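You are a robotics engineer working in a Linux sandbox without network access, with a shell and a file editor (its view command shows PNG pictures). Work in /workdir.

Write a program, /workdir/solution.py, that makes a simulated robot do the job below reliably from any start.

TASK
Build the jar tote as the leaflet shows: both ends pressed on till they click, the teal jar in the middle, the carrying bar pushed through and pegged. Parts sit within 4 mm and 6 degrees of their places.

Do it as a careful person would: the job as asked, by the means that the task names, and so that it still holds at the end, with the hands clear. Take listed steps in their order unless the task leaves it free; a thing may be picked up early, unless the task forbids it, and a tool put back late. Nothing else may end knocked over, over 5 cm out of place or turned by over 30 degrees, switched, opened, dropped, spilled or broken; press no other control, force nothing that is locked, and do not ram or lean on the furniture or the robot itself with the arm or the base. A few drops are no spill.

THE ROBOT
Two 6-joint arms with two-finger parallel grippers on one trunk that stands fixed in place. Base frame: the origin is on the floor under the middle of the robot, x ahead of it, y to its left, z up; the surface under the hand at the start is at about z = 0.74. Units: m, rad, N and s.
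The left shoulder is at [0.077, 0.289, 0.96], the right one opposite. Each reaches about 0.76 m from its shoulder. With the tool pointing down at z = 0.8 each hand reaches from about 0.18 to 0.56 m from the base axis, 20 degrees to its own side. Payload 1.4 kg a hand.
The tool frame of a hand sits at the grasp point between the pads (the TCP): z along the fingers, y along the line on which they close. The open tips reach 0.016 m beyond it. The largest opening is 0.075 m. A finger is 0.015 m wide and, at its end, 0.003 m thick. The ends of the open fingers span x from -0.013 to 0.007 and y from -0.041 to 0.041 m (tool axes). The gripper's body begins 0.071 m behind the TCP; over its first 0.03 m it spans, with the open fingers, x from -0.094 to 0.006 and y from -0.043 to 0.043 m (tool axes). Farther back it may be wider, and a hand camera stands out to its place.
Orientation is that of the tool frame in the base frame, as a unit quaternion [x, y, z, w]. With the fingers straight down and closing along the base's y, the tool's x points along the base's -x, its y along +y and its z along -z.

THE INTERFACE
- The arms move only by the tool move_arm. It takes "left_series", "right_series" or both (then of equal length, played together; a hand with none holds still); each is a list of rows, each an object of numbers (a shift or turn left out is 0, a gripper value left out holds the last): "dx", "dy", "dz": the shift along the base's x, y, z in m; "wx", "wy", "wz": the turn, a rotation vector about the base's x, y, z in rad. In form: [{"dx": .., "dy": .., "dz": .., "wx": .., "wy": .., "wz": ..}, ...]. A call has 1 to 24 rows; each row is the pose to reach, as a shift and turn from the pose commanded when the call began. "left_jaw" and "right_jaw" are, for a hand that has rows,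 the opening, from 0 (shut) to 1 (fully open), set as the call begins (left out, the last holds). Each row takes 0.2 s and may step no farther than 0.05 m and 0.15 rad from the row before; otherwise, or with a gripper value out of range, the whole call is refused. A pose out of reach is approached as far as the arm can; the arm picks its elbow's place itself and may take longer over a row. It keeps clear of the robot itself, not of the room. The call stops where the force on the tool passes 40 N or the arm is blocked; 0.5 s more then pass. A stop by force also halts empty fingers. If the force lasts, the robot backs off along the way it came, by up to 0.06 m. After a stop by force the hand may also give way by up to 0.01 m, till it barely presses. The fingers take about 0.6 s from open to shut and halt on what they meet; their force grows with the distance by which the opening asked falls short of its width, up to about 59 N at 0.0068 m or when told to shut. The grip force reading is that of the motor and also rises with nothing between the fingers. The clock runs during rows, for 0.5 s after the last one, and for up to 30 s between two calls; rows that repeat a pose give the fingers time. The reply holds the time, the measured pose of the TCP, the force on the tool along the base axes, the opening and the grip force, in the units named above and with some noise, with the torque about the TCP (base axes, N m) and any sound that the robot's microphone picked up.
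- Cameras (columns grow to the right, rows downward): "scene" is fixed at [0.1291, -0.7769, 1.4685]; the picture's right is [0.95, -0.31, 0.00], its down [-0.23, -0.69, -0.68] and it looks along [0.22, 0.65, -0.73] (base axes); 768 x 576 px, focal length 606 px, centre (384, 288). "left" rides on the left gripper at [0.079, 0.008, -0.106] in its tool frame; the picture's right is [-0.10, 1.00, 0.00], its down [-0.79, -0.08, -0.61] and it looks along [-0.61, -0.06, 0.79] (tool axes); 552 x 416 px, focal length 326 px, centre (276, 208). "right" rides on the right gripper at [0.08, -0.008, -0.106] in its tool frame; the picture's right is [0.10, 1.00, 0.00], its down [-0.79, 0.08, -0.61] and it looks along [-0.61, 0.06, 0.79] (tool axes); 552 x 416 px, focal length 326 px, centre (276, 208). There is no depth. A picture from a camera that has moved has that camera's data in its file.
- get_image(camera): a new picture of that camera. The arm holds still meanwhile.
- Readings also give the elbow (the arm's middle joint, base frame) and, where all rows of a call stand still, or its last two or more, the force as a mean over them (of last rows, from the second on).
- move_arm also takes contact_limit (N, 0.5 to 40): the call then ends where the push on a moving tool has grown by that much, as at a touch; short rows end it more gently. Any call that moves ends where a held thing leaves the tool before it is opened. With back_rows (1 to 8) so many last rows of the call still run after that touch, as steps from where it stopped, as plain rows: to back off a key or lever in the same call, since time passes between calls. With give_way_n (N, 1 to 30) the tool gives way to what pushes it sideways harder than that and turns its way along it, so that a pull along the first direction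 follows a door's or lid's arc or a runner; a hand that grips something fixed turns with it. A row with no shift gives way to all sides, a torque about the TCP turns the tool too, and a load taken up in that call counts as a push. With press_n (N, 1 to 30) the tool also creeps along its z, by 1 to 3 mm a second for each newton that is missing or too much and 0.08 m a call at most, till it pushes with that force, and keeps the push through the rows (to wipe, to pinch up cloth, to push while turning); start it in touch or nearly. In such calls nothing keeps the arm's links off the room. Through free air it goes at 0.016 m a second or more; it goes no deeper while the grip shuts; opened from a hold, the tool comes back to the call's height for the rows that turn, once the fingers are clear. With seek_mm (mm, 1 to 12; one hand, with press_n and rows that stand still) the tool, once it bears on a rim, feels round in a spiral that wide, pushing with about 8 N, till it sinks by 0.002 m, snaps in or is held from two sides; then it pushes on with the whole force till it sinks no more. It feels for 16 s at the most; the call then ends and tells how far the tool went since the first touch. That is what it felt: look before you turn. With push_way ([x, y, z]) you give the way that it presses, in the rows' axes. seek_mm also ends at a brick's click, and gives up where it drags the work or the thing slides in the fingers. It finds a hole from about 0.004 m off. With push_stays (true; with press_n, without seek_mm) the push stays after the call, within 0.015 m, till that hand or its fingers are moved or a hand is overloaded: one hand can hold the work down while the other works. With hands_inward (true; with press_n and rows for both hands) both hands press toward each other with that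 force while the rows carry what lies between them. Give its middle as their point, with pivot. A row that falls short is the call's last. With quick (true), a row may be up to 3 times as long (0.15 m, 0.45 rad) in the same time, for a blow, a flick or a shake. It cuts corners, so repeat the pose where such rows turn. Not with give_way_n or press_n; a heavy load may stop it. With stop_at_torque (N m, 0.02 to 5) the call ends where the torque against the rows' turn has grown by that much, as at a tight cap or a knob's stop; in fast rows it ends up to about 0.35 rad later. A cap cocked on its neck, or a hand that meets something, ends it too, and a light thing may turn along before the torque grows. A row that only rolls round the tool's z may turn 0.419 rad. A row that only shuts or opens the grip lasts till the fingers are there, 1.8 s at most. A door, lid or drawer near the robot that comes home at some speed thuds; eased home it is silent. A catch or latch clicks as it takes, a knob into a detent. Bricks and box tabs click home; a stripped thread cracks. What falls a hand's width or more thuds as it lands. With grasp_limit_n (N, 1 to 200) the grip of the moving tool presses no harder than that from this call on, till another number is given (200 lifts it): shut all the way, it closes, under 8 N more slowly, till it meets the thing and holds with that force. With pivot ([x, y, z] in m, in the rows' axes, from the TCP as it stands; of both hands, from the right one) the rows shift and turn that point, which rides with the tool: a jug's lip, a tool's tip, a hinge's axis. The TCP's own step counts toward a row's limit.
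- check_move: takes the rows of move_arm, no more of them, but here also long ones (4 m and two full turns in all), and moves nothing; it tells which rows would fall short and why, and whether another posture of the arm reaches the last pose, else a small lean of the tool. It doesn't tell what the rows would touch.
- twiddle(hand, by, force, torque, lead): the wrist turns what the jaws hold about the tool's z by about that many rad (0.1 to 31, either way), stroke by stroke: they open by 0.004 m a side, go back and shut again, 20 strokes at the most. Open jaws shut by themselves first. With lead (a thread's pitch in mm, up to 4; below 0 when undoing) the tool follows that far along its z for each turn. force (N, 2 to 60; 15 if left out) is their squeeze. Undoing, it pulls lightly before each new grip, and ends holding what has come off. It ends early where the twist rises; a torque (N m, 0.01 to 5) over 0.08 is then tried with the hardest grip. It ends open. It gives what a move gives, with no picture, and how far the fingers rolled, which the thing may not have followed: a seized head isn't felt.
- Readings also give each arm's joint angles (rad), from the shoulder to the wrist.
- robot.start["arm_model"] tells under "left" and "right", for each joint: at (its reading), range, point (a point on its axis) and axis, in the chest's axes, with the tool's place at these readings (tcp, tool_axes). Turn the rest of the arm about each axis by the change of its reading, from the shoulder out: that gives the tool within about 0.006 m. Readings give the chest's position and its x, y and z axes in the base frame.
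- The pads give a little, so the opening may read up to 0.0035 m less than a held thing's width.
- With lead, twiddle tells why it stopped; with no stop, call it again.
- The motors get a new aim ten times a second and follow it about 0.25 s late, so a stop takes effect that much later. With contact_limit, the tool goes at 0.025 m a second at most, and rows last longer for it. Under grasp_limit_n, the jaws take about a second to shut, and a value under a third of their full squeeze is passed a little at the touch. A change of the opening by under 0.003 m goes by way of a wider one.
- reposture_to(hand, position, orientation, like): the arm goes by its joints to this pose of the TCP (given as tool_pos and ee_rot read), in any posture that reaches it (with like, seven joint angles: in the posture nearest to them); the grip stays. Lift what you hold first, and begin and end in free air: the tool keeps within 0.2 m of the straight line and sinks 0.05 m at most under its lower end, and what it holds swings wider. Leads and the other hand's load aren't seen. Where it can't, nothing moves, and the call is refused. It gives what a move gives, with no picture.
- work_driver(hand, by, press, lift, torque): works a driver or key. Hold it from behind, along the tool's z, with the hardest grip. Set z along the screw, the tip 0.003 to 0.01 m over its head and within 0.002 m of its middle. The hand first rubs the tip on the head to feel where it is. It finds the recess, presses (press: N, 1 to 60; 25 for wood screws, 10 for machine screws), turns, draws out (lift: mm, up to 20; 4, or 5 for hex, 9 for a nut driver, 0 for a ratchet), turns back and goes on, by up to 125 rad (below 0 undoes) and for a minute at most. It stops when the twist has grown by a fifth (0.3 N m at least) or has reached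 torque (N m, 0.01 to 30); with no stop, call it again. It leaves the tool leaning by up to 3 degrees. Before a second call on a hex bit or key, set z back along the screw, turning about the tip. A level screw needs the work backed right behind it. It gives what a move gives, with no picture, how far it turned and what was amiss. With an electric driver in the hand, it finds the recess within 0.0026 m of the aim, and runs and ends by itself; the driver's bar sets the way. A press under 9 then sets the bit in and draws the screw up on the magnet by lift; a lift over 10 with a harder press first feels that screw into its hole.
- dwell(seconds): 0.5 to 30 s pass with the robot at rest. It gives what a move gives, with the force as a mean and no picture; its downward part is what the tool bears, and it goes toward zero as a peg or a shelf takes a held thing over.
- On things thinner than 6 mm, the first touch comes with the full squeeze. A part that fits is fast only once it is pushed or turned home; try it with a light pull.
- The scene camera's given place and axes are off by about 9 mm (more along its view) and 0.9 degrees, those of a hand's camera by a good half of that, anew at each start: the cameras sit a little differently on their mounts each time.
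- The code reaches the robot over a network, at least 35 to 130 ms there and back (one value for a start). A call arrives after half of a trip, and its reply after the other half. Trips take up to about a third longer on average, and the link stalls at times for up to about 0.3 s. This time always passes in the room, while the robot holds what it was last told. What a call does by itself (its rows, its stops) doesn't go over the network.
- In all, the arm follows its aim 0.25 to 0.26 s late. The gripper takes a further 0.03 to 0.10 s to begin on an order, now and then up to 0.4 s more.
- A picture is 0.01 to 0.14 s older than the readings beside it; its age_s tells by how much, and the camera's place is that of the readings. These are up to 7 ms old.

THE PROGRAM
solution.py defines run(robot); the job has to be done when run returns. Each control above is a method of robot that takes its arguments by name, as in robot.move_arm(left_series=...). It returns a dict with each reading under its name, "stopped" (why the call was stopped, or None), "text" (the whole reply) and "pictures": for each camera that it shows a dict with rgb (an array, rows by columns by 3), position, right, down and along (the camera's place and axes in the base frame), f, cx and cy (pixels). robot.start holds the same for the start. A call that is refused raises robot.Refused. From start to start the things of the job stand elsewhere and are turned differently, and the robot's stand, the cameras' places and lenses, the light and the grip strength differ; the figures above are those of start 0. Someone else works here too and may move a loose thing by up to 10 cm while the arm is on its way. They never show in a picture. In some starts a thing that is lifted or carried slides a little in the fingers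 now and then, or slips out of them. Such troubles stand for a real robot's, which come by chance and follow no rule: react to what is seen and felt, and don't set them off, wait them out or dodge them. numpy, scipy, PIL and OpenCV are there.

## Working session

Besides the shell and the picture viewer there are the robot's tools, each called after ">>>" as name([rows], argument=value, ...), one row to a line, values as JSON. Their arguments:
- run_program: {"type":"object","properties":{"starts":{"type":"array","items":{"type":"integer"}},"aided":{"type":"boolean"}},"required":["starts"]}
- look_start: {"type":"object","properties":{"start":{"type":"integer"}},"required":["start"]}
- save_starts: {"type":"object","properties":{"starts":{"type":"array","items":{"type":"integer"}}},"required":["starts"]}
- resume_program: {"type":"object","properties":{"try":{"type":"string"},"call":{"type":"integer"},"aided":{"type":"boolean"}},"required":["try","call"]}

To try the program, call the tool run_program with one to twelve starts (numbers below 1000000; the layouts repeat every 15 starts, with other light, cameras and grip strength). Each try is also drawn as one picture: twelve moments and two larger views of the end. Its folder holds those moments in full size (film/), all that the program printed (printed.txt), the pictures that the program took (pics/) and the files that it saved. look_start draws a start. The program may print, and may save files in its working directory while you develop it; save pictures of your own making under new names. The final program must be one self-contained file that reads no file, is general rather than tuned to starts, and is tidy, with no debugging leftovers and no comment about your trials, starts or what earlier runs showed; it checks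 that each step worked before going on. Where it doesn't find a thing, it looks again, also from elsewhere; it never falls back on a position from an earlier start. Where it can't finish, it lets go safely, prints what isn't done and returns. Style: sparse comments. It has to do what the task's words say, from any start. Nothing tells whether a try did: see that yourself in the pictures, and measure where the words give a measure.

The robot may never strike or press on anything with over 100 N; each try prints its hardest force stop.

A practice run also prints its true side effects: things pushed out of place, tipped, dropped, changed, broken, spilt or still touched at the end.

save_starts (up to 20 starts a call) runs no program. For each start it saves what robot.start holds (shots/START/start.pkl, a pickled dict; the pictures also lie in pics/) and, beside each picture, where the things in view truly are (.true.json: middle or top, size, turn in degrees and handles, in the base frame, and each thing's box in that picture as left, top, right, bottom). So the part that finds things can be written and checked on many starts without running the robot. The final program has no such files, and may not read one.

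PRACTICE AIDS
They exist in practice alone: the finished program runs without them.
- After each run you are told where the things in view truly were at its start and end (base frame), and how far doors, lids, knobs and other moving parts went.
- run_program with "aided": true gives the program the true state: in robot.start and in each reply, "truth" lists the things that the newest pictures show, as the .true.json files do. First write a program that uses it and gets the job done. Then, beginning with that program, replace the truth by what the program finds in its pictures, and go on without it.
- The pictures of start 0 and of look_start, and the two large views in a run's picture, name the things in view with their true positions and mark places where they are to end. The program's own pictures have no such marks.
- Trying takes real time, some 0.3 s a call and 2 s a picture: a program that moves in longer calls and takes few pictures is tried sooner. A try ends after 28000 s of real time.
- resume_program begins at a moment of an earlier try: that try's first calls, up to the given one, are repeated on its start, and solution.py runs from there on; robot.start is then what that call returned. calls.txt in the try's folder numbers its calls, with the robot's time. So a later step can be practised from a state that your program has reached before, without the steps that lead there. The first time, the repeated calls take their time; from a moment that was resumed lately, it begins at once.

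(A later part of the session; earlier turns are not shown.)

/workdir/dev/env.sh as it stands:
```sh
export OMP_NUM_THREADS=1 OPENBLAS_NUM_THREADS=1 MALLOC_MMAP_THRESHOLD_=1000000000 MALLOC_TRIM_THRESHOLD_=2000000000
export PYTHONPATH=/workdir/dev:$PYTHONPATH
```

```bash
cd /workdir; sed -n '1,450p' solution.py
```

```text
"""Builds the jar tote: ends, slats, jars, carrying bar and pegs, each steered by the cameras."""
import functools
import itertools
from collections import namedtuple
from contextlib import suppress

import cv2
import numpy as np
from scipy.sparse.csgraph import dijkstra
from scipy.spatial import ConvexHull, KDTree
from scipy.spatial.distance import cdist
from scipy.spatial.transform import Rotation

MM = 0.001
DEG = np.pi / 180
TABLE = 0.74
HANDS = ("left", "right")
EX, EY, EZ = np.eye(3)


class Trouble(Exception):
    """A step did not work out; the job goes on from what can be seen."""


# ---------------------------------------------------------------- poses

def unit(v):
    v = np.asarray(v, float)
    return v / np.maximum(np.linalg.norm(v, axis=-1, keepdims=True), 1e-12)


def skew(v):
    return np.array([[0, -v[2], v[1]], [v[2], 0, -v[0]], [-v[1], v[0], 0]])


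def rot(w):
    angle = float(np.sqrt(np.dot(w, w)))
    if angle < 1e-9:
        return np.eye(3) + skew(w)
    k = skew(w) / angle
    return np.eye(3) + np.sin(angle) * k + (1 - np.cos(angle)) * k @ k


def rotvec(R):
    v = 0.5 * np.array([R[2, 1] - R[1, 2], R[0, 2] - R[2, 0], R[1, 0] - R[0, 1]])
    sine, cosine = np.sqrt(v @ v), 0.5 * (R[0, 0] + R[1, 1] + R[2, 2] - 1)
    if cosine < -0.95:
        return Rotation.from_matrix(R).as_rotvec()
    return v if sine < 1e-9 else v * np.arctan2(sine, cosine) / sine


def pose(p=(0, 0, 0), R=None):
    T = np.eye(4)
    T[:3, 3] = p
    if R is not None:
        T[:3, :3] = R
    return T


def flat(x, y, z, yaw):
    return pose((x, y, z), rot(EZ * yaw))


def inv(T):
    return pose(-T[:3, :3].T @ T[:3, 3], T[:3, :3].T)


def carry(T, points):
    return np.asarray(points) @ T[:3, :3].T + T[:3, 3]


def screw(twist):
    return pose(twist[:3] + skew(twist[3:]) @ twist[:3] / 2, rot(twist[3:]))


def unscrew(T):
    w = rotvec(T[:3, :3])
    return np.concatenate([np.linalg.solve(np.eye(3) + skew(w) / 2, T[:3, 3]), w])


def shifted(T, by):
    return pose(T[:3, 3] + by, T[:3, :3])


def turned(T, w, about=None):
    about = T[:3, 3] if about is None else about
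    R = rot(w)
    return pose(about + R @ (T[:3, 3] - about), R @ T[:3, :3])


def gap(A, B):
    """Shift and turn from pose A to pose B, along the axes of their common frame."""
    return np.concatenate([B[:3, 3] - A[:3, 3], rotvec(B[:3, :3] @ A[:3, :3].T)])


def stepped(T, step):
    return pose(T[:3, 3] + step[:3], rot(step[3:]) @ T[:3, :3])


def adjoint(T):
    A = np.zeros((6, 6))
    A[:3, :3] = A[3:, 3:] = T[:3, :3]
    A[:3, 3:] = skew(T[:3, 3]) @ T[:3, :3]
    return A


def yaw_of(v):
    return np.arctan2(v[1], v[0])


def wrap(angle, period=2 * np.pi):
    return (angle + period / 2) % period - period / 2


def norm(v):
    return np.linalg.norm(v, axis=-1)


# ---------------------------------------------------------------- kinematics

JOINTS = [0, 1, 3, 4, 5, 6]
HOME = np.array([0, 0, 1, 1, 1, 0]) * np.pi / 2
AXES = np.array([EZ, EY, EY, EY, EX, EZ])


def swing(axis, point, angles):
    k = skew(axis)
    angles = np.asarray(angles)[..., None, None]
    T = np.zeros(angles.shape[:-2] + (4, 4))
    T[..., :3, :3] = np.eye(3) + np.sin(angles) * k + (1 - np.cos(angles)) * (k @ k)
    T[..., :3, 3] = point - T[..., :3, :3] @ point
    T[..., 3, 3] = 1
    return T


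class Chain:
    """One arm's joints, counted from the posture with the upper arm up and the tool down."""

    def __init__(self, start, hand):
        model = start["arm_model"][hand]
        chest = pose(start["chest position"], np.transpose(start["chest axes"]))
        at = np.array(model["at"])[JOINTS]
        self.first = chest @ pose(model["tcp"], Rotation.from_matrix(np.transpose(model["tool_axes"])).as_matrix())
        moved, points, sense = np.eye(4), [], []
        for i, j in enumerate(JOINTS):
            axis, point = chest[:3, :3] @ unit(model["axis"][j]), carry(chest, model["point"][j])
            points.append(carry(moved, point))
            sense.append(np.sign(moved[:3, :3] @ axis @ AXES[i]))
            moved = moved @ swing(axis, point, HOME[i] - at[i])
        self.points = np.array(points)
        self.points[:, 1] = points[0][1]
        self.points[4:] = (points[5][0], points[0][1], points[4][2])
        self.home = pose((moved @ self.first)[:3, 3], np.diag([-1.0, 1.0, -1.0]))
        self.wrist = carry(inv(self.home), self.points[4])
        ends = (np.array(model["range"])[JOINTS].T - HOME) * sense
        self.low, self.high = ends.min(0), ends.max(0)

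    def links(self, q):
        frames = [swing(AXES[0], self.points[0], q[..., 0])]
        for i in range(1, 6):
            frames.append(frames[-1] @ swing(AXES[i], self.points[i], q[..., i]))
        return np.stack(frames, -3)

    def tool(self, q):
        return self.links(q)[..., 5, :, :] @ self.home

    def twists(self, q):
        """Each joint's motion as shift and turn about the base origin, one column a joint."""
        frames = self.links(q)
        axes = np.einsum("...jab,jb->...ja", frames[..., :3, :3], AXES)
        points = np.einsum("...jab,jb->...ja", frames[..., :3, :3], self.points) + frames[..., :3, 3]
        return np.concatenate([np.cross(points, axes), axes], -1).swapaxes(-1, -2)

    def weight(self, q, load=0.0):
        """Gravity torque on each joint."""
        frames, twists, p = self.links(q), self.twists(q), self.points
        lumps = [(1, 1.2, (p[1] + p[2]) / 2), (2, 1.0, (p[2] + p[3]) / 2), (3, 0.45, p[4] + 0.04 * EX),
                 (4, 0.4, p[4] - 0.035 * EZ), (5, 0.6, p[4] - 0.076 * EZ), (5, load, self.home[:3, 3])]
        torque = np.zeros(q.shape)
        for link, mass, point in lumps:
            at = frames[..., link, :3, :3] @ point + frames[..., link, :3, 3]
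            rise = twists[..., 2, :] + twists[..., 3, :] * at[..., 1:2] - twists[..., 4, :] * at[..., :1]
            torque[..., :link + 1] -= 9.81 * mass * rise[..., :link + 1]
        return torque

    def solve(self, T):
        """Joint angles for tool poses, NaN where the arm is too short."""
        planar = (self.points - self.points[0]) @ np.array([1, 0, 1j])
        upper, fore, hand = np.diff(planar[1:5])
        wrist = T[..., :3, :3] @ self.wrist + T[..., :3, 3] - self.points[0]
        turn = np.arctan2(wrist[..., 1], wrist[..., 0])
        R = swing(EZ, np.zeros(3), -turn)[..., :3, :3] @ T[..., :3, :3] @ self.home[:3, :3].T
        pitch = np.arctan2(R[..., 0, 2], R[..., 2, 2])
        span = norm(wrist[..., :2]) + 1j * wrist[..., 2] - planar[1] - hand * np.exp(-1j * pitch)
        cosine = (abs(span) ** 2 - abs(upper) ** 2 - abs(fore) ** 2) / (2 * abs(upper * fore))
        bend = np.arccos(np.clip(cosine, -1, 1))
        elbow = bend + np.angle(fore / upper)
        shoulder = np.angle((upper + fore * np.exp(-1j * elbow)) / span)
        q = np.stack([turn, shoulder, elbow, wrap(pitch - shoulder - elbow), -np.arcsin(np.clip(R[..., 1, 2], -1, 1)),
                      np.arctan2(R[..., 1, 0], R[..., 1, 1])], -1)
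        return np.where((abs(cosine) < 1)[..., None], q, np.nan)


# ---------------------------------------------------------------- shapes, drawn in millimetres

GREEN, DARK, LIGHT, WHITE, GREY, TEAL, BLACK = range(7)


def circle(radius, z, x=0.0, y=0.0, sides=24):
    a = np.arange(sides) * 2 * np.pi / sides
    return np.c_[x + radius * np.cos(a), y + radius * np.sin(a), np.full(sides, z)]


def oblong(x0, x1, y0, y1, z):
    return [(x0, y0, z), (x1, y0, z), (x1, y1, z), (x0, y1, z)]


def mirrored(half):
    return half + [(-y, z) for y, z in half[::-1]]


class Shape:
    """Edges to match in pictures, and convex lumps that hide things and stand in the way."""

    def __init__(self):
        self.edges, self.lumps = [], []

    def loft(self, rings, paint, solid=True, bevel=0):
        """A skin over rings that run anticlockwise round its axis; clockwise ones make a hole."""
        rings = np.array(rings, float) * MM
        ahead = np.roll(rings, -1, 1)
        sides = unit(np.cross((ahead - rings)[:-1] + (ahead - rings)[1:], np.diff(rings, axis=0)))
        cap = np.broadcast_to(unit(rings[-1].mean(0) - rings[0].mean(0)), rings[:1].shape)
        faces = np.concatenate([-cap, sides, cap])
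        for a, b, left, right in ((rings, ahead, faces[:-1], faces[1:]),
                                  (rings[:-1], rings[1:], np.roll(sides, 1, 1), sides)):
            for row in np.concatenate([a, b, left, right], -1).reshape(-1, 12):
                self.edges.append(np.r_[row, paint, bevel * MM])
        if solid:
            step = 2 if rings.shape[1] > 12 else 1
            self.lumps += [(np.r_[a[::step], b[::step]], paint) for a, b in zip(rings, rings[1:])]
        return self

    def box(self, x0, x1, y0, y1, z0, z1, paint, bevel=0):
        return self.loft([oblong(x0, x1, y0, y1, z) for z in (z0, z1)], paint, bevel=bevel)

    def lathe(self, profile, paint, x=0.0, y=0.0, sides=24):
        return self.loft([circle(r, z, x, y, sides) for r, z in profile], paint)

    def bore(self, radius, z0, z1, paint, x=0.0, y=0.0):
        return self.loft([circle(radius, z, x, y)[::-1] for z in (z0, z1)], paint, solid=False)

    def plate(self, outline, half, paint, solid=True):
        return self.loft([[(x, y, z) for y, z in outline] for x in (-half, half)], paint, solid)

    def join(self, other, shift):
        self.edges += [row + np.r_[shift, shift, np.zeros(8)] for row in other.edges]
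        self.lumps += [(points + shift, paint) for points, paint in other.lumps]
        return self

    def done(self, spacing=0.005):
        edges = np.array(self.edges)
        pieces = np.ceil(norm(edges[:, 3:6] - edges[:, :3]) / 0.012).astype(int)
        self.group = np.repeat(np.arange(len(edges)), pieces)
        edges = edges[self.group]
        self.step = (edges[:, 3:6] - edges[:, :3]) / pieces[self.group, None]
        self.start = edges[:, :3] + self.step * np.concatenate([np.arange(n) for n in pieces])[:, None]
        self.left, self.right, self.paint = edges[:, 6:9], edges[:, 9:12], edges[:, 12].astype(int)
        self.sharp, self.bevel = (self.left * self.right).sum(1) < 0.6, edges[:, 13]
        hulls = [ConvexHull(points) for points, _ in self.lumps]
        planes = [np.unique(np.round(hull.equations, 6), axis=0) for hull in hulls]
        most = max(map(len, planes))
        self.planes = np.array([np.r_[p, np.repeat(p[:1], most - len(p), 0)] for p in planes])
        self.corners = np.unique(np.concatenate([points for points, _ in self.lumps]), axis=0)
        self.low, self.high = self.corners.min(0), self.corners.max(0)
        self.middle, self.radius = (self.low + self.high) / 2, norm(self.high - self.low) / 2
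        self.bounds = np.c_[np.r_[np.eye(3), -np.eye(3)], np.r_[-self.high, self.low]][None]
        self.sprinkle(hulls, spacing)
        return self

    def sprinkle(self, hulls, spacing):
        rng, dots = np.random.default_rng(0), []
        for hull, (_, paint) in zip(hulls, self.lumps):
            corners = hull.points[hull.simplices]
            area = norm(np.cross(corners[:, 1] - corners[:, 0], corners[:, 2] - corners[:, 0]))
            face = rng.choice(len(area), int(hull.area / spacing ** 2) + 1, p=area / area.sum())
            points = np.einsum("nc,ncd->nd", rng.dirichlet([1, 1, 1], len(face)), corners[face])
            dots.append(np.c_[points, hull.equations[face, :3], np.full(len(face), paint)])
        dots = rng.permutation(np.concatenate(dots))
        dots = dots[self.distance(dots[:, :3] + 0.2 * MM * dots[:, 3:6]) > 0]
        self.dots, self.normals, self.dot_paint = dots[:, :3], dots[:, 3:6], dots[:, 6].astype(int)
        cloud = np.r_[self.corners, self.dots]
        self.tree, self.spacing = KDTree(cloud), spacing
        chosen, apart = [], norm(cloud - self.middle)
        for _ in range(48):
            chosen.append(cloud[apart.argmax()])
            apart = np.minimum(apart, norm(cloud - chosen[-1]))
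        self.probes = np.array(chosen)

    def distance(self, points):
        planes = self.planes.reshape(-1, 4)
        return (points @ planes[:, :3].T + planes[:, 3]).reshape(-1, *self.planes.shape[:2]).max(2).min(1)

    def apart(self, points):
        """The distance, truer off edges and corners than the planes alone give it."""
        planes = self.distance(points)
        rounded = np.sqrt(np.maximum(self.tree.query(points)[0] ** 2 - 2 * self.spacing ** 2, 0))
        return np.where(planes > 0, np.maximum(planes, rounded), planes)

    def hides(self, eye, points, grow):
        hidden = np.ones(len(points), bool)
        for planes in (self.bounds, self.planes):
            outside = planes[..., :3] @ eye + planes[..., 3] - grow
            rate = ((points[hidden] - eye) @ planes.reshape(-1, 4)[:, :3].T).reshape(-1, *outside.shape) + 1e-12
            t = -outside / rate
            hidden[hidden] = (np.where(rate < 0, t, 0).max(2) < np.where(rate > 0, t, 1).min(2)).any(1)
            if not hidden.any():
                break
        return hidden


class Cluster:
    """Shapes, each at its place, that are matched in pictures as one."""

    def __init__(self, members):
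        self.members = [(shape, inv(T)) for shape, T in members]
        for name in ("start", "dots", "probes"):
            setattr(self, name, np.concatenate([carry(T, getattr(shape, name)) for shape, T in members]))
        for name in ("step", "left", "right", "normals"):
            setattr(self, name, np.concatenate([getattr(shape, name) @ T[:3, :3].T for shape, T in members]))
        for name in ("paint", "sharp", "bevel", "dot_paint"):
            setattr(self, name, np.concatenate([getattr(shape, name) for shape, _ in members]))
        self.group = np.concatenate([shape.group + 600 * i for i, (shape, _) in enumerate(members)])
        mixed = np.random.default_rng(0).permutation(len(self.dots))[:4000]
        self.dots, self.normals, self.dot_paint = self.dots[mixed], self.normals[mixed], self.dot_paint[mixed]
        self.middle = (self.probes.min(0) + self.probes.max(0)) / 2
        self.radius = norm(self.probes - self.middle).max() + 0.005

    def hides(self, eye, points, grow):
        hidden = np.zeros(len(points), bool)
        for shape, back in self.members:
            if not hidden.all():
                hidden[~hidden] = shape.hides(carry(back, eye), carry(back, points[~hidden]), grow)
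        return hidden


SEATS = {"end": np.array([(-35, 0, 7.5), (35, 0, 7.5)]) * MM, "peg": np.array([(0, -27, 6), (0, 27, 6)]) * MM}


def floor_shape():
    floor = Shape().box(-130, 130, -55, 55, 0, 12, DARK, 1.4).box(-101, 101, -33, 33, 12, 17.5, LIGHT)
    for x in (-68, 0, 68):
        floor.bore(26.4, 12, 17.5, LIGHT, x)
    for x, y in itertools.product((-115, 115), (-20, 20)):
        floor.lathe([(2.9, 12), (2.9, 22), (1, 23)], LIGHT, x, y, 12)
    return floor


def end_shape():
    post = [(55, 0), (55, 71.8), (48, 71.8), (46.7, 69.3), (46.7, 14)]
    body, head = [(39.45, 14), (39.45, 67.5), (21.9, 124.5)], [(21.9, 163), (14.2, 171)]
    cheek = [(8.9, 137.2), (21.9, 137.2), (21.9, 155), (8.9, 155)]
    end = Shape().plate(mirrored(post + body + head), 7.9, WHITE, solid=False)
    end.plate(mirrored([(-8.9, 137.2), (-8.9, 155)]), 7.9, WHITE, solid=False)
    middles = [(55, 0), (55, 14)], body, [(21.9, 124.5), (21.9, 137.2)], [(21.9, 155)] + head
    for outline in [*map(mirrored, middles), post, cheek, np.multiply(post, (-1, 1)), np.multiply(cheek, (-1, 1))]:
        end.lumps += Shape().plate(outline, 7.9, WHITE).lumps
    return end


def slat_shape():
    slat = Shape().box(-105.9, 105.9, -5.9, 5.9, 0, 28, GREY, 0.5)
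    return slat.box(-127, -105.9, -2.95, 2.95, 0, 28, LIGHT).box(105.9, 127, -2.95, 2.95, 0, 28, LIGHT)


def bar_shape():
    """The holes are countersunk, so their rims show below the bar's faces."""
    bar = Shape().box(-147, 147, -7.9, 7.9, -7.9, 7.9, DARK, 1)
    bar.bore(3.5, -7.4, 7.4, DARK, -132).bore(3.5, -7.4, 7.4, DARK, 132)
    bar.lumps = [Shape().box(x0, x1, -7.9, 7.9, -z, z, DARK).lumps[0]
                 for x0, x1, z in ((-147, -137, 7.9), (-137, 137, 7.4), (-127, 127, 7.9), (137, 147, 7.9))]
    return bar


def peg_shape():
    shank = [(2.13, 0), (2.88, 0.9), (2.88, 21.7)]
    head = [(6.9, 21.7), (6.9, 29.6), (5.27, 33.9), (6.9, 39.2), (6.9, 50.55), (5.5, 52.2)]
    return Shape().lathe(shank, DARK, sides=16).lathe(head, DARK, sides=16)


def jar_shape(paint):
    jar = Shape().lathe([(19.7, 0), (25, 4.1), (25, 40), (20.6, 48.5)], paint, sides=32)
    return jar.lathe([(21.35, 49), (21.35, 60)], GREY, sides=32)


def stand_shape():
    stand = Shape().box(-65, 65, -65, 65, 0, 7.5, LIGHT)
    for x in (-55.8, -26.2, 14.2, 43.8):
        stand.box(x, x + 12, -65, 65, 7.5, 36, LIGHT)
    return stand


def block_shape():
    block = Shape().box(-22.5, 22.5, -50, 50, 0, 28, LIGHT, 0.7)
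    return block.bore(4.3, 6, 28, LIGHT, y=-27).bore(4.3, 6, 28, LIGHT, y=27)


def make_shapes():
    shapes = {"floor": floor_shape(), "end": end_shape(), "slat": slat_shape(), "bar": bar_shape(),
              "peg": peg_shape(), "stand": stand_shape(), "block": block_shape(),
              "full stand": stand_shape().join(end_shape(), SEATS["end"][0]).join(end_shape(), SEATS["end"][1]),
              "jar": jar_shape(WHITE), "teal jar": jar_shape(TEAL)}
    return {kind: shape.done(0.002 if kind == "peg" else 0.005) for kind, shape in shapes.items()}


SHAPES = make_shapes()

# A finger's cross sections: back and front in the tool's x, inner and outer face, height along the tool's z.
FINGER = np.array([(-66, 7.4, 3.5, 22.8, -48), (-27.9, 7.2, 0.7, 7.5, -10.8), (-5.5, 7.1, 0.1, 2.8, 16)])
PALM = Shape().box(-95, 7, -64, 64, -92, -48, BLACK).done(0.03)


def fingers(opening):
    """Both fingers at an opening in millimetres."""
    half, shape = opening / 2, Shape()
    shape.loft([oblong(x0, x1, half + y0, half + y1, z) for x0, x1, y0, y1, z in FINGER], BLACK)
    shape.loft([oblong(x0, x1, -half - y1, -half - y0, z) for x0, x1, y0, y1, z in FINGER], BLACK)
    return shape.done(0.008)


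@functools.lru_cache(maxsize=64)
def hand_balls(opening):
    """Balls, as centre and radius in the tool's frame, that fill a hand; the fingers' come last."""
    half = opening / 2
    balls = [(85, 0, -118, 22)] + [(x, 0, -126, 11) for x in (55, 35, 15, -5)]
    balls += [(-44, 0, z, 31) for z in (-105, -135, -165)] + [(-80, 0, -100, 19)]
    balls += [(x, y, -72, 19) for x in (-78, -44, -10) for y in (-32, 0, 32)]
    balls += [(x, y, -55, 11) for x in np.linspace(-86, -2, 5) for y in (-half - 17, half + 17)]
    for z, count in ((13.5, 2), (5, 3), (-4, 3), (-14, 3), (-26, 3), (-40, 3)):
        back, front, inner, outer = (np.interp(z, FINGER[:, 4], column) for column in FINGER.T[:4])
        radius = max(2.5, (outer - inner) / 2)
        for x, side in itertools.product(np.linspace(back + radius, front - radius, count), (-1, 1)):
            balls.append((x, side * (half + outer - radius), z, radius))
    return np.array(balls) * MM


FINGER_BALLS = 34
```

```bash
cd /workdir; cp solution.py final_045.py; rm -rf src_045; cp -r src src_045; grep -n "trace\|truth\|open(\|pickle\|\.score" solution.py; df -h . | tail -1
```

```text
704:        if np.trace(squares @ scope) > 2 ** 2:
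1256:        return np.sqrt(np.trace(across @ self.belief.spread(thing, camera) @ across.T))
/dev/vda        252G   16G   66G  19% /
```

>>> run_program(starts=[282,283,284,285,286,287,288,289,290,291,292,293])

```text
start 282: the program ran to its end; ended at 998 s after 515 calls; force stops 0; side effects: none; picture: runs/045_start282/film.png
truly, at the start (base frame, m): tote floor middle [0.319, 0.024, 0.751], turned -113.0 degrees; turned peg middle [0.283, -0.411, 0.766], turned 26.0 degrees; turned peg middle [0.278, -0.313, 0.766], turned -93.0 degrees; side slat middle [0.476, 0.023, 0.754], turned -79.0 degrees; side slat middle [0.586, 0.013, 0.754], turned -89.0 degrees; side slat middle [0.456, 0.37, 0.754], turned -180.0 degrees; painted jar middle [0.49, -0.283, 0.77], turned -35.0 degrees; painted jar middle [0.283, -0.261, 0.77], turned -168.0 degrees; painted jar middle [0.374, -0.267, 0.77], turned -22.0 degrees; carrying bar middle [0.376, -0.147, 0.748], turned -2.0 degrees; tote end middle [0.411, 0.289, 0.833], turned -88.0 degrees; tote end middle [0.414, 0.219, 0.833], turned -88.0 degrees; slotted stand middle [0.413, 0.254, 0.758], turned -88.0 degrees; peg block middle [0.295, -0.355, 0.754], turned -90.0 degrees; leaflet middle [0.711, -0.024, 0.873], turned -89.0 degrees
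truly, at the end (base frame, m): tote floor middle [0.319, 0.025, 0.751], turned -113.0 degrees; turned peg middle [0.269, -0.098, 0.91], turned -175.0 degrees; turned peg middle [0.368, 0.145, 0.91], turned -104.0 degrees; side slat middle [0.359, 0.007, 0.808], turned -113.0 degrees; side slat middle [0.279, 0.041, 0.808], turned -113.0 degrees; side slat middle [0.279, 0.041, 0.78], turned -113.0 degrees; side slat middle [0.358, 0.008, 0.78], turned 67.0 degrees; painted jar middle [0.346, 0.089, 0.782], turned 110.0 degrees; painted jar middle [0.319, 0.025, 0.782], turned 4.0 degrees; painted jar middle [0.292, -0.039, 0.782], turned -65.0 degrees; carrying bar middle [0.319, 0.024, 0.897], turned 68.0 degrees; tote end middle [0.363, 0.131, 0.838], turned -113.0 degrees; tote end middle [0.275, -0.082, 0.838], turned -112.0 degrees; slotted stand middle [0.413, 0.254, 0.758], turned -88.0 degrees; peg block middle [0.295, -0.355, 0.754], turned -90.0 degrees; small pink t-shirt middle [0.372, -0.556, 0.766]
Setback: the bar is not where it was.
The tote is built.

start 283: the program ran to its end; ended at 3414 s after 1132 calls; force stops 0; side effects: tt end1 on the floor; picture: runs/045_start283/film.png
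truly, at the start (base frame, m): tote floor middle [0.414, -0.052, 0.751], turned -96.0 degrees; turned peg middle [0.318, -0.104, 0.766], turned 61.0 degrees; turned peg middle [0.269, -0.244, 0.766], turned -54.0 degrees; side slat middle [0.512, -0.026, 0.754], turned 93.0 degrees; side slat middle [0.594, 0.042, 0.754], turned -80.0 degrees; side slat middle [0.311, 0.169, 0.754], turned 93.0 degrees; side slat middle [0.367, 0.233, 0.754], turned -85.0 degrees; painted jar middle [0.524, -0.309, 0.77], turned 27.0 degrees; painted jar middle [0.32, -0.307, 0.77], turned 12.0 degrees; painted jar middle [0.417, -0.315, 0.77], turned 2.0 degrees; carrying bar middle [0.461, -0.239, 0.748], turned -4.0 degrees; tote end middle [0.48, 0.252, 0.833], turned -96.0 degrees; tote end middle [0.473, 0.182, 0.833], turned -96.0 degrees; slotted stand middle [0.477, 0.217, 0.758], turned -96.0 degrees; peg block middle [0.345, -0.405, 0.754], turned -90.0 degrees
truly, at the end (base frame, m): tote floor middle [0.413, -0.052, 0.751], turned -95.0 degrees; side slat middle [0.512, -0.026, 0.754], turned 93.0 degrees; side slat middle [0.594, 0.042, 0.754], turned -80.0 degrees; side slat middle [0.311, 0.169, 0.754], turned 93.0 degrees; side slat middle [0.367, 0.233, 0.754], turned -85.0 degrees; painted jar middle [0.524, -0.309, 0.77], turned 27.0 degrees; painted jar middle [0.32, -0.308, 0.77], turned 12.0 degrees; painted jar middle [0.417, -0.315, 0.77], turned 2.0 degrees; carrying bar middle [0.461, -0.239, 0.748], turned -4.0 degrees; tote end middle [0.403, -0.167, 0.838], turned -95.0 degrees; peg block middle [0.345, -0.405, 0.754], turned -90.0 degrees; slotted stand middle [0.476, 0.216, 0.758], turned -96.0 degrees; small pink t-shirt middle [0.422, -0.606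, 0.766]
Setback: the right arm was stopped: stopped in row 10 (right hand): the held thing left the tool; the commanded pose is now the measured one.
Setback: the end is not where it was.
Setback: the end is not where it was.
Setback: no hand can take the end.
Setback: no hand can take the end.
Setback: no hand can take the end.
Setback: no end was in sight.
Setback: no hand can take the end.
Setback: no end was in sight.
Setback: no hand can take the end.
Setback: the end is not where it was.
Setback: no end was in sight.
Setback: no end was in sight.
Setback: the end is not where it was.
Setback: the end is not where it was.
Not done: end, lower slat, lower slat, upper slat, upper slat, jar, teal jar, jar, bar's first end, peg, peg

start 284: the program ran to its end; ended at 1146 s after 561 calls; force stops 0; side effects: none; picture: runs/045_start284/film.png
truly, at the start (base frame, m): tote floor middle [0.422, -0.08, 0.751], turned -90.0 degrees; turned peg middle [0.35, -0.337, 0.766], turned 25.0 degrees; turned peg middle [0.399, -0.284, 0.766], turned 71.0 degrees; side slat middle [0.304, -0.05, 0.754], turned 91.0 degrees; side slat middle [0.522, -0.068, 0.754], turned -82.0 degrees; side slat middle [0.302, 0.252, 0.754], turned -94.0 degrees; side slat middle [0.443, 0.25, 0.754], turned 100.0 degrees; painted jar middle [0.544, -0.342, 0.77], turned 20.0 degrees; painted jar middle [0.296, -0.294, 0.77], turned -91.0 degrees; painted jar middle [0.462, -0.36, 0.77], turned -34.0 degrees; carrying bar middle [0.45, -0.245, 0.748], turned 0.0 degrees; tote end middle [0.567, 0.265, 0.833], turned -86.0 degrees; tote end middle [0.572, 0.195, 0.833], turned -86.0 degrees; peg block middle [0.345, -0.405, 0.754], turned -90.0 degrees; leaflet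 middle [0.714, -0.1, 0.873], turned -89.0 degrees; slotted stand middle [0.57, 0.23, 0.758], turned -86.0 degrees
truly, at the end (base frame, m): tote floor middle [0.42, -0.105, 0.751], turned -90.0 degrees; turned peg middle [0.421, -0.237, 0.91], turned 42.0 degrees; turned peg middle [0.42, 0.025, 0.91], turned 99.0 degrees; side slat middle [0.378, -0.104, 0.78], turned 90.0 degrees; side slat middle [0.463, -0.104, 0.78], turned -90.0 degrees; side slat middle [0.377, -0.105, 0.808], turned 90.0 degrees; side slat middle [0.463, -0.104, 0.808], turned 90.0 degrees; painted jar middle [0.42, -0.172, 0.782], turned -147.0 degrees; painted jar middle [0.42, -0.103, 0.782], turned -32.0 degrees; painted jar middle [0.421, -0.035, 0.782], turned 106.0 degrees; carrying bar middle [0.421, -0.106, 0.897], turned -90.0 degrees; tote end middle [0.42, 0.01, 0.838], turned -90.0 degrees; tote end middle [0.421, -0.22, 0.838], turned -90.0 degrees; peg block middle [0.345, -0.405, 0.754], turned -90.0 degrees; small pink t-shirt middle [0.422, -0.606, 0.766]; slotted stand middle [0.569, 0.23, 0.758], turned -86.0 degrees
Setback: the bar's hole lies under the end.
The tote is built.

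start 285: the program ran to its end; ended at 929 s after 449 calls; force stops 0; side effects: none; picture: runs/045_start285/film.png
truly, at the start (base frame, m): tote floor middle [0.384, -0.024, 0.751], turned -91.0 degrees; turned peg middle [0.24, -0.507, 0.766], turned 113.0 degrees; turned peg middle [0.31, -0.492, 0.766], turned 152.0 degrees; side slat middle [0.481, -0.038, 0.754], turned -93.0 degrees; side slat middle [0.293, 0.004, 0.754], turned -90.0 degrees; side slat middle [0.237, 0.205, 0.754], turned -94.0 degrees; side slat middle [0.396, 0.268, 0.754], turned 96.0 degrees; painted jar middle [0.447, -0.324, 0.77], turned -41.0 degrees; painted jar middle [0.257, -0.313, 0.77], turned 3.0 degrees; painted jar middle [0.33, -0.315, 0.77], turned -101.0 degrees; carrying bar middle [0.402, -0.235, 0.748], turned -5.0 degrees; tote end middle [0.519, 0.258, 0.833], turned -99.0 degrees; tote end middle [0.508, 0.189, 0.833], turned -99.0 degrees; peg block middle [0.295, -0.405, 0.754], turned -90.0 degrees; small pink t-shirt middle [0.372, -0.606, 0.766]; slotted stand middle [0.513, 0.224, 0.758], turned -99.0 degrees
truly, at the end (base frame, m): tote floor middle [0.382, -0.024, 0.751], turned -90.0 degrees; turned peg middle [0.384, 0.107, 0.91], turned -36.0 degrees; turned peg middle [0.381, -0.155, 0.91], turned -17.0 degrees; side slat middle [0.339, -0.024, 0.808], turned -90.0 degrees; side slat middle [0.339, -0.023, 0.78], turned -90.0 degrees; side slat middle [0.425, -0.024, 0.78], turned -90.0 degrees; side slat middle [0.425, -0.025, 0.808], turned 90.0 degrees; painted jar middle [0.382, 0.043, 0.782], turned 108.0 degrees; painted jar middle [0.383, -0.024, 0.782], turned -18.0 degrees; carrying bar middle [0.382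, -0.024, 0.897], turned -90.0 degrees; tote end middle [0.383, 0.091, 0.838], turned -91.0 degrees; tote end middle [0.382, -0.139, 0.838], turned -90.0 degrees; peg block middle [0.295, -0.405, 0.754], turned -90.0 degrees; small pink t-shirt middle [0.372, -0.606, 0.766]; slotted stand middle [0.513, 0.224, 0.758], turned -99.0 degrees
The tote is built.

start 286: the program ran to its end; ended at 917 s after 451 calls; force stops 0; side effects: none; picture: runs/045_start286/film.png
truly, at the start (base frame, m): tote floor middle [0.439, -0.076, 0.751], turned -82.0 degrees; turned peg middle [0.328, -0.275, 0.766], turned 73.0 degrees; turned peg middle [0.282, -0.466, 0.766], turned -100.0 degrees; side slat middle [0.576, -0.059, 0.754], turned -89.0 degrees; side slat middle [0.62, -0.039, 0.754], turned -92.0 degrees; side slat middle [0.294, 0.154, 0.754], turned 87.0 degrees; side slat middle [0.353, 0.271, 0.754], turned 94.0 degrees; painted jar middle [0.592, -0.336, 0.77], turned 25.0 degrees; painted jar middle [0.329, -0.33, 0.77], turned 2.0 degrees; painted jar middle [0.484, -0.337, 0.77], turned 36.0 degrees; carrying bar middle [0.463, -0.24, 0.748], turned 1.0 degrees; tote end middle [0.517, 0.255, 0.833], turned -53.0 degrees; tote end middle [0.559, 0.199, 0.833], turned -53.0 degrees; peg block middle [0.345, -0.405, 0.754], turned -90.0 degrees; slotted stand middle [0.538, 0.227, 0.758], turned -53.0 degrees
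truly, at the end (base frame, m): tote floor middle [0.439, -0.076, 0.751], turned -82.0 degrees; turned peg middle [0.422, 0.054, 0.91], turned 79.0 degrees; turned peg middle [0.458, -0.206, 0.91], turned 81.0 degrees; side slat middle [0.397, -0.081, 0.808], turned -82.0 degrees; side slat middle [0.482, -0.069, 0.808], turned -82.0 degrees; side slat middle [0.482, -0.069, 0.78], turned 98.0 degrees; side slat middle [0.396, -0.082, 0.78], turned -82.0 degrees; painted jar middle [0.448, -0.143, 0.782], turned 13.0 degrees; painted jar middle [0.439, -0.075, 0.782], turned 83.0 degrees; painted jar middle [0.431, -0.007, 0.782], turned 166.0 degrees; carrying bar middle [0.44, -0.076, 0.897], turned -82.0 degrees; tote end middle [0.455, -0.19, 0.838], turned -82.0 degrees; tote end middle [0.423, 0.038, 0.838], turned -82.0 degrees; peg block middle [0.345, -0.405, 0.754], turned -90.0 degrees; small pink t-shirt middle [0.422, -0.606, 0.766]; slotted stand middle [0.537, 0.228, 0.758], turned -53.0 degrees
The tote is built.

start 287: the program ran to its end; ended at 1087 s after 527 calls; force stops 0; side effects: none; picture: runs/045_start287/film.png
truly, at the start (base frame, m): tote floor middle [0.411, -0.065, 0.751], turned -98.0 degrees; turned peg middle [0.264, -0.322, 0.766], turned 137.0 degrees; turned peg middle [0.299, -0.486, 0.766], turned 41.0 degrees; side slat middle [0.526, -0.049, 0.754], turned -81.0 degrees; side slat middle [0.597, -0.046, 0.754], turned -86.0 degrees; side slat middle [0.279, 0.177, 0.754], turned -92.0 degrees; side slat middle [0.421, 0.22, 0.754], turned -83.0 degrees; painted jar middle [0.506, -0.341, 0.77], turned 32.0 degrees; painted jar middle [0.321, -0.298, 0.77], turned 6.0 degrees; painted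 jar middle [0.421, -0.304, 0.77], turned -2.0 degrees; carrying bar middle [0.464, -0.24, 0.748], turned 0.0 degrees; tote end middle [0.53, 0.246, 0.833], turned -72.0 degrees; tote end middle [0.552, 0.179, 0.833], turned -72.0 degrees; slotted stand middle [0.541, 0.213, 0.758], turned -72.0 degrees; peg block middle [0.345, -0.405, 0.754], turned -90.0 degrees
truly, at the end (base frame, m): tote floor middle [0.41, -0.046, 0.751], turned -99.0 degrees; turned peg middle [0.432, 0.084, 0.91], turned 111.0 degrees; turned peg middle [0.389, -0.175, 0.91], turned 98.0 degrees; side slat middle [0.368, -0.039, 0.808], turned -99.0 degrees; side slat middle [0.452, -0.052, 0.808], turned -99.0 degrees; side slat middle [0.368, -0.038, 0.78], turned -100.0 degrees; side slat middle [0.452, -0.052, 0.78], turned -99.0 degrees; painted jar middle [0.41, -0.045, 0.782], turned 52.0 degrees; painted jar middle [0.42, 0.021, 0.782], turned 98.0 degrees; carrying bar middle [0.41, -0.046, 0.897], turned -100.0 degrees; tote end middle [0.429, 0.068, 0.838], turned -100.0 degrees; tote end middle [0.391, -0.159, 0.838], turned -99.0 degrees; peg block middle [0.345, -0.405, 0.754], turned -90.0 degrees; small pink t-shirt middle [0.422, -0.606, 0.766]; slotted stand middle [0.541, 0.213, 0.758], turned -72.0 degrees
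Setback: something is in the bar's way.
The tote is built.

start 288: the program ran to its end; ended at 939 s after 472 calls; force stops 0; side effects: none; picture: runs/045_start288/film.png
truly, at the start (base frame, m): tote floor middle [0.454, -0.069, 0.751], turned -87.0 degrees; turned peg middle [0.329, -0.458, 0.766], turned 49.0 degrees; turned peg middle [0.348, -0.393, 0.772], turned 9.0 degrees; side slat middle [0.555, -0.078, 0.754], turned -86.0 degrees; side slat middle [0.599, -0.042, 0.754], turned -87.0 degrees; side slat middle [0.326, 0.135, 0.754], turned 102.0 degrees; side slat middle [0.532, 0.343, 0.754], turned -14.0 degrees; painted jar middle [0.561, -0.305, 0.77], turned 49.0 degrees; painted jar middle [0.331, -0.308, 0.77], turned -32.0 degrees; painted jar middle [0.445, -0.321, 0.77], turned 31.0 degrees; carrying bar middle [0.418, -0.243, 0.748], turned 1.0 degrees; tote end middle [0.555, 0.226, 0.833], turned -107.0 degrees; tote end middle [0.534, 0.16, 0.833], turned -107.0 degrees; slotted stand middle [0.545, 0.193, 0.758], turned -107.0 degrees; peg block middle [0.322, -0.397, 0.754], turned -81.0 degrees
truly, at the end (base frame, m): tote floor middle [0.454, -0.068, 0.751], turned -87.0 degrees; turned peg middle [0.448, 0.063, 0.91], turned -116.0 degrees; turned peg middle [0.46, -0.199, 0.91], turned 64.0 degrees; side slat middle [0.497, -0.065, 0.78], turned -87.0 degrees; side slat middle [0.497, -0.065, 0.808], turned -87.0 degrees; side slat middle [0.411, -0.07, 0.78], turned 93.0 degrees; side slat middle [0.411, -0.07, 0.808], turned -87.0 degrees; painted jar middle [0.458, -0.137, 0.782], turned -112.0 degrees; painted jar middle [0.456, -0.069, 0.782], turned -107.0 degrees; painted jar middle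 [0.45, -0.001, 0.782], turned 64.0 degrees; carrying bar middle [0.454, -0.068, 0.897], turned 93.0 degrees; tote end middle [0.448, 0.047, 0.838], turned -87.0 degrees; tote end middle [0.46, -0.183, 0.838], turned -87.0 degrees; peg block middle [0.322, -0.397, 0.754], turned -80.0 degrees; small pink t-shirt middle [0.422, -0.606, 0.766]; slotted stand middle [0.543, 0.189, 0.758], turned -107.0 degrees
Setback: the slat is not where it was.
The tote is built.

start 289: the program ran to its end; ended at 986 s after 489 calls; force stops 0; side effects: none; picture: runs/045_start289/film.png
truly, at the start (base frame, m): tote floor middle [0.384, 0.016, 0.751], turned -128.0 degrees; turned peg middle [0.266, -0.309, 0.766], turned 137.0 degrees; turned peg middle [0.273, -0.195, 0.766], turned 57.0 degrees; side slat middle [0.551, 0.039, 0.754], turned -83.0 degrees; side slat middle [0.596, 0.052, 0.754], turned -90.0 degrees; side slat middle [0.301, 0.316, 0.754], turned -82.0 degrees; side slat middle [0.417, 0.303, 0.754], turned -93.0 degrees; painted jar middle [0.51, -0.255, 0.77], turned -29.0 degrees; painted jar middle [0.327, -0.214, 0.77], turned -10.0 degrees; painted jar middle [0.406, -0.233, 0.77], turned -2.0 degrees; carrying bar middle [0.45, -0.146, 0.748], turned -1.0 degrees; tote end middle [0.521, 0.389, 0.833], turned -92.0 degrees; tote end middle [0.519, 0.319, 0.833], turned -92.0 degrees; peg block middle [0.345, -0.305, 0.754], turned -90.0 degrees; slotted stand middle [0.52, 0.354, 0.758], turned -92.0 degrees
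truly, at the end (base frame, m): tote floor middle [0.384, 0.016, 0.751], turned -128.0 degrees; turned peg middle [0.302, -0.087, 0.91], turned -65.0 degrees; turned peg middle [0.464, 0.12, 0.91], turned 178.0 degrees; side slat middle [0.418, -0.011, 0.808], turned -128.0 degrees; side slat middle [0.35, 0.042, 0.808], turned 52.0 degrees; side slat middle [0.35, 0.042, 0.78], turned 52.0 degrees; side slat middle [0.418, -0.011, 0.78], turned -128.0 degrees; painted jar middle [0.342, -0.037, 0.782], turned 76.0 degrees; painted jar middle [0.383, 0.016, 0.782], turned -50.0 degrees; painted jar middle [0.427, 0.069, 0.782], turned 88.0 degrees; carrying bar middle [0.383, 0.016, 0.897], turned 52.0 degrees; tote end middle [0.455, 0.106, 0.838], turned -128.0 degrees; tote end middle [0.313, -0.075, 0.838], turned -128.0 degrees; small pink t-shirt middle [0.422, -0.506, 0.766]; peg block middle [0.345, -0.305, 0.754], turned -90.0 degrees; slotted stand middle [0.52, 0.354, 0.758], turned -92.0 degrees
The tote is built.

start 290: the program ran to its end; ended at 964 s after 474 calls; force stops 0; side effects: none; picture: runs/045_start290/film.png
truly, at the start (base frame, m): tote floor middle [0.443, 0.0, 0.751], turned 85.0 degrees; turned peg middle [0.26, -0.102, 0.766], turned -31.0 degrees; turned peg middle [0.326, -0.102, 0.766], turned -88.0 degrees; side slat middle [0.547, -0.019, 0.754], turned -91.0 degrees; side slat middle [0.593, 0.04, 0.754], turned -86.0 degrees; side slat middle [0.32, 0.291, 0.754], turned -90.0 degrees; side slat middle [0.354, 0.331, 0.754], turned 92.0 degrees; painted jar middle [0.517, -0.261, 0.77], turned 152.0 degrees; painted jar middle [0.317, -0.278, 0.77], turned 114.0 degrees; painted jar middle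 [0.43, -0.247, 0.77], turned -84.0 degrees; carrying bar middle [0.477, -0.174, 0.748], turned -2.0 degrees; tote end middle [0.503, 0.318, 0.833], turned -102.0 degrees; tote end middle [0.488, 0.25, 0.833], turned -102.0 degrees; slotted stand middle [0.496, 0.284, 0.758], turned -102.0 degrees; peg block middle [0.345, -0.355, 0.754], turned -90.0 degrees
truly, at the end (base frame, m): tote floor middle [0.443, 0.0, 0.751], turned 85.0 degrees; turned peg middle [0.433, -0.132, 0.91], turned -49.0 degrees; turned peg middle [0.454, 0.131, 0.91], turned -88.0 degrees; side slat middle [0.487, -0.003, 0.808], turned -95.0 degrees; side slat middle [0.486, -0.003, 0.78], turned 85.0 degrees; painted jar middle [0.439, -0.068, 0.782], turned -67.0 degrees; painted jar middle [0.444, 0.0, 0.782], turned 152.0 degrees; painted jar middle [0.45, 0.069, 0.782], turned 44.0 degrees; carrying bar middle [0.443, 0.0, 0.897], turned -95.0 degrees; tote end middle [0.433, -0.115, 0.838], turned 85.0 degrees; tote end middle [0.453, 0.114, 0.838], turned -94.0 degrees; peg block middle [0.345, -0.355, 0.754], turned -90.0 degrees; slotted stand middle [0.496, 0.284, 0.758], turned -102.0 degrees; small pink t-shirt middle [0.422, -0.556, 0.766]
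Setback: the jar is not where it was.
The tote is built.

start 291: the program ran to its end; ended at 1227 s after 563 calls; force stops 0; side effects: none; picture: runs/045_start291/film.png
truly, at the start (base frame, m): tote floor middle [0.411, -0.039, 0.751], turned -88.0 degrees; turned peg middle [0.303, -0.434, 0.772], turned -88.0 degrees; turned peg middle [0.276, -0.116, 0.766], turned -175.0 degrees; side slat middle [0.515, -0.064, 0.754], turned -88.0 degrees; side slat middle [0.585, -0.037, 0.754], turned -94.0 degrees; side slat middle [0.292, 0.061, 0.754], turned -82.0 degrees; side slat middle [0.431, 0.275, 0.754], turned 103.0 degrees; painted jar middle [0.524, -0.344, 0.77], turned 28.0 degrees; painted jar middle [0.297, -0.328, 0.77], turned 0.0 degrees; painted jar middle [0.388, -0.311, 0.77], turned 3.0 degrees; carrying bar middle [0.436, -0.241, 0.748], turned 1.0 degrees; tote end middle [0.579, 0.259, 0.833], turned -102.0 degrees; tote end middle [0.564, 0.19, 0.833], turned -102.0 degrees; slotted stand middle [0.572, 0.225, 0.758], turned -102.0 degrees; peg block middle [0.321, -0.41, 0.754], turned -103.0 degrees; leaflet middle [0.734, -0.134, 0.873], turned -85.0 degrees
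truly, at the end (base frame, m): tote floor middle [0.41, -0.039, 0.751], turned -88.0 degrees; turned peg middle [0.407, 0.091, 0.91], turned -29.0 degrees; turned peg middle [0.414, -0.171, 0.91], turned 177.0 degrees; side slat middle [0.367, -0.04, 0.78], turned -88.0 degrees; side slat middle [0.453, -0.037, 0.808], turned -88.0 degrees; side slat middle [0.453, -0.037, 0.78], turned -88.0 degrees; side slat middle [0.367, -0.04, 0.808], turned -88.0 degrees; painted jar middle [0.408, 0.03, 0.782], turned -157.0 degrees; painted jar middle [0.41, -0.038, 0.782], turned 108.0 degrees; painted jar middle [0.412, -0.106, 0.782], turned -154.0 degrees; carrying bar middle [0.41, -0.04, 0.897], turned -88.0 degrees; tote end middle [0.406, 0.076, 0.838], turned -89.0 degrees; tote end middle [0.414, -0.153, 0.838], turned -88.0 degrees; peg block middle [0.321, -0.409, 0.754], turned -104.0 degrees; small pink t-shirt middle [0.422, -0.606, 0.766]; slotted stand middle [0.572, 0.225, 0.758], turned -102.0 degrees
The tote is built.

start 292: the program ran to its end; ended at 902 s after 459 calls; force stops 0; side effects: none; picture: runs/045_start292/film.png
truly, at the start (base frame, m): tote floor middle [0.368, 0.015, 0.751], turned -88.0 degrees; turned peg middle [0.39, -0.306, 0.766], turned 72.0 degrees; turned peg middle [0.213, -0.256, 0.766], turned 147.0 degrees; side slat middle [0.591, -0.016, 0.754], turned -82.0 degrees; side slat middle [0.527, 0.064, 0.754], turned -83.0 degrees; side slat middle [0.246, 0.156, 0.754], turned -94.0 degrees; side slat middle [0.305, 0.392, 0.754], turned 98.0 degrees; painted jar middle [0.535, -0.219, 0.77], turned 97.0 degrees; painted jar middle [0.28, -0.214, 0.77], turned -10.0 degrees; painted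 jar middle [0.444, -0.239, 0.77], turned -130.0 degrees; carrying bar middle [0.398, -0.147, 0.748], turned 0.0 degrees; tote end middle [0.427, 0.333, 0.833], turned -79.0 degrees; tote end middle [0.441, 0.264, 0.833], turned -79.0 degrees; slotted stand middle [0.434, 0.299, 0.758], turned -79.0 degrees; peg block middle [0.295, -0.305, 0.754], turned -90.0 degrees
truly, at the end (base frame, m): tote floor middle [0.367, 0.016, 0.751], turned -88.0 degrees; turned peg middle [0.363, 0.146, 0.91], turned 49.0 degrees; turned peg middle [0.371, -0.116, 0.91], turned 38.0 degrees; side slat middle [0.325, 0.015, 0.808], turned -88.0 degrees; side slat middle [0.411, 0.018, 0.808], turned -88.0 degrees; side slat middle [0.411, 0.018, 0.78], turned -88.0 degrees; side slat middle [0.325, 0.015, 0.78], turned -88.0 degrees; painted jar middle [0.366, 0.084, 0.782], turned -96.0 degrees; painted jar middle [0.367, 0.016, 0.782], turned -50.0 degrees; painted jar middle [0.37, -0.051, 0.782], turned 51.0 degrees; carrying bar middle [0.367, 0.015, 0.897], turned -88.0 degrees; tote end middle [0.364, 0.131, 0.838], turned 92.0 degrees; tote end middle [0.371, -0.099, 0.838], turned -88.0 degrees; small pink t-shirt middle [0.372, -0.506, 0.766]; slotted stand middle [0.434, 0.299, 0.758], turned -79.0 degrees; peg block middle [0.295, -0.305, 0.754], turned -90.0 degrees
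Setback: the bar is not where it was.
Setback: the bar is not where it was.
The tote is built.

start 293: the program ran to its end; ended at 1029 s after 497 calls; force stops 0; side effects: none; picture: runs/045_start293/film.png
truly, at the start (base frame, m): tote floor middle [0.434, -0.069, 0.751], turned -87.0 degrees; turned peg middle [0.262, -0.386, 0.766], turned 23.0 degrees; turned peg middle [0.313, -0.175, 0.766], turned 57.0 degrees; side slat middle [0.542, -0.076, 0.754], turned 90.0 degrees; side slat middle [0.605, -0.067, 0.754], turned -87.0 degrees; side slat middle [0.276, 0.215, 0.754], turned -89.0 degrees; side slat middle [0.5, 0.33, 0.754], turned -177.0 degrees; painted jar middle [0.508, -0.329, 0.77], turned 102.0 degrees; painted jar middle [0.285, -0.311, 0.77], turned -35.0 degrees; painted jar middle [0.37, -0.313, 0.77], turned -27.0 degrees; carrying bar middle [0.45, -0.245, 0.748], turned 0.0 degrees; tote end middle [0.531, 0.201, 0.833], turned -106.0 degrees; tote end middle [0.512, 0.134, 0.833], turned -106.0 degrees; slotted stand middle [0.521, 0.168, 0.758], turned -106.0 degrees; peg block middle [0.345, -0.405, 0.754], turned -90.0 degrees
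truly, at the end (base frame, m): tote floor middle [0.433, -0.07, 0.751], turned -87.0 degrees; turned peg middle [0.44, -0.201, 0.91], turned 32.0 degrees; turned peg middle [0.428, 0.062, 0.91], turned 65.0 degrees; side slat middle [0.476, -0.067, 0.78], turned 93.0 degrees; side slat middle [0.476, -0.067, 0.808], turned -87.0 degrees; side slat middle [0.391, -0.072, 0.78], turned -87.0 degrees; side slat middle [0.391, -0.072, 0.808], turned 93.0 degrees; painted jar middle [0.429, -0.001, 0.782], turned -127.0 degrees; painted jar middle [0.434, -0.07, 0.782], turned -28.0 degrees; painted jar middle [0.437, -0.137, 0.782], turned 169.0 degrees; carrying bar middle [0.434, -0.07, 0.897], turned -87.0 degrees; tote end middle [0.428, 0.045, 0.838], turned -87.0 degrees; tote end middle [0.439, -0.184, 0.838], turned -87.0 degrees; peg block middle [0.345, -0.405, 0.754], turned -90.0 degrees; small pink t-shirt middle [0.422, -0.606, 0.766]; slotted stand middle [0.52, 0.165, 0.758], turned -106.0 degrees
Setback: the right arm was stopped: stopped in row 12 (right hand): the held thing left the tool; the commanded pose is now the measured one.
Setback: the peg is not where it was.
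The tote is built.
```

```bash
cd /workdir; cmp solution.py final_045.py && echo "solution.py == final_045.py"; ls runs | grep ^045; . dev/env.sh; python - <<'E'
import cv2,glob,numpy as np
ims=[]
for r in ('045_start285','045_start287','045_start290'):
    fs=sorted(glob.glob(f'/workdir/runs/{r}/pics/*.png'),key=lambda f:int(f.split('/')[-1].split('_')[0]))[-3:]
    row=[]
    for f in fs:
        im=cv2.resize(cv2.imread(f)[::-1,::-1],(552,416)).copy(); cv2.putText(im,r[-3:]+' '+f.split('/')[-1],(4,14),0,.5,(0,255,255),1); row.append(im)
    ims.append(np.hstack(row))
cv2.imwrite('/workdir/dev/m1.png',np.vstack(ims))
E
```

```text
solution.py == final_045.py
045_start282
045_start283
045_start284
045_start285
045_start286
045_start287
045_start288
045_start289
045_start290
045_start291
045_start292
045_start293
```

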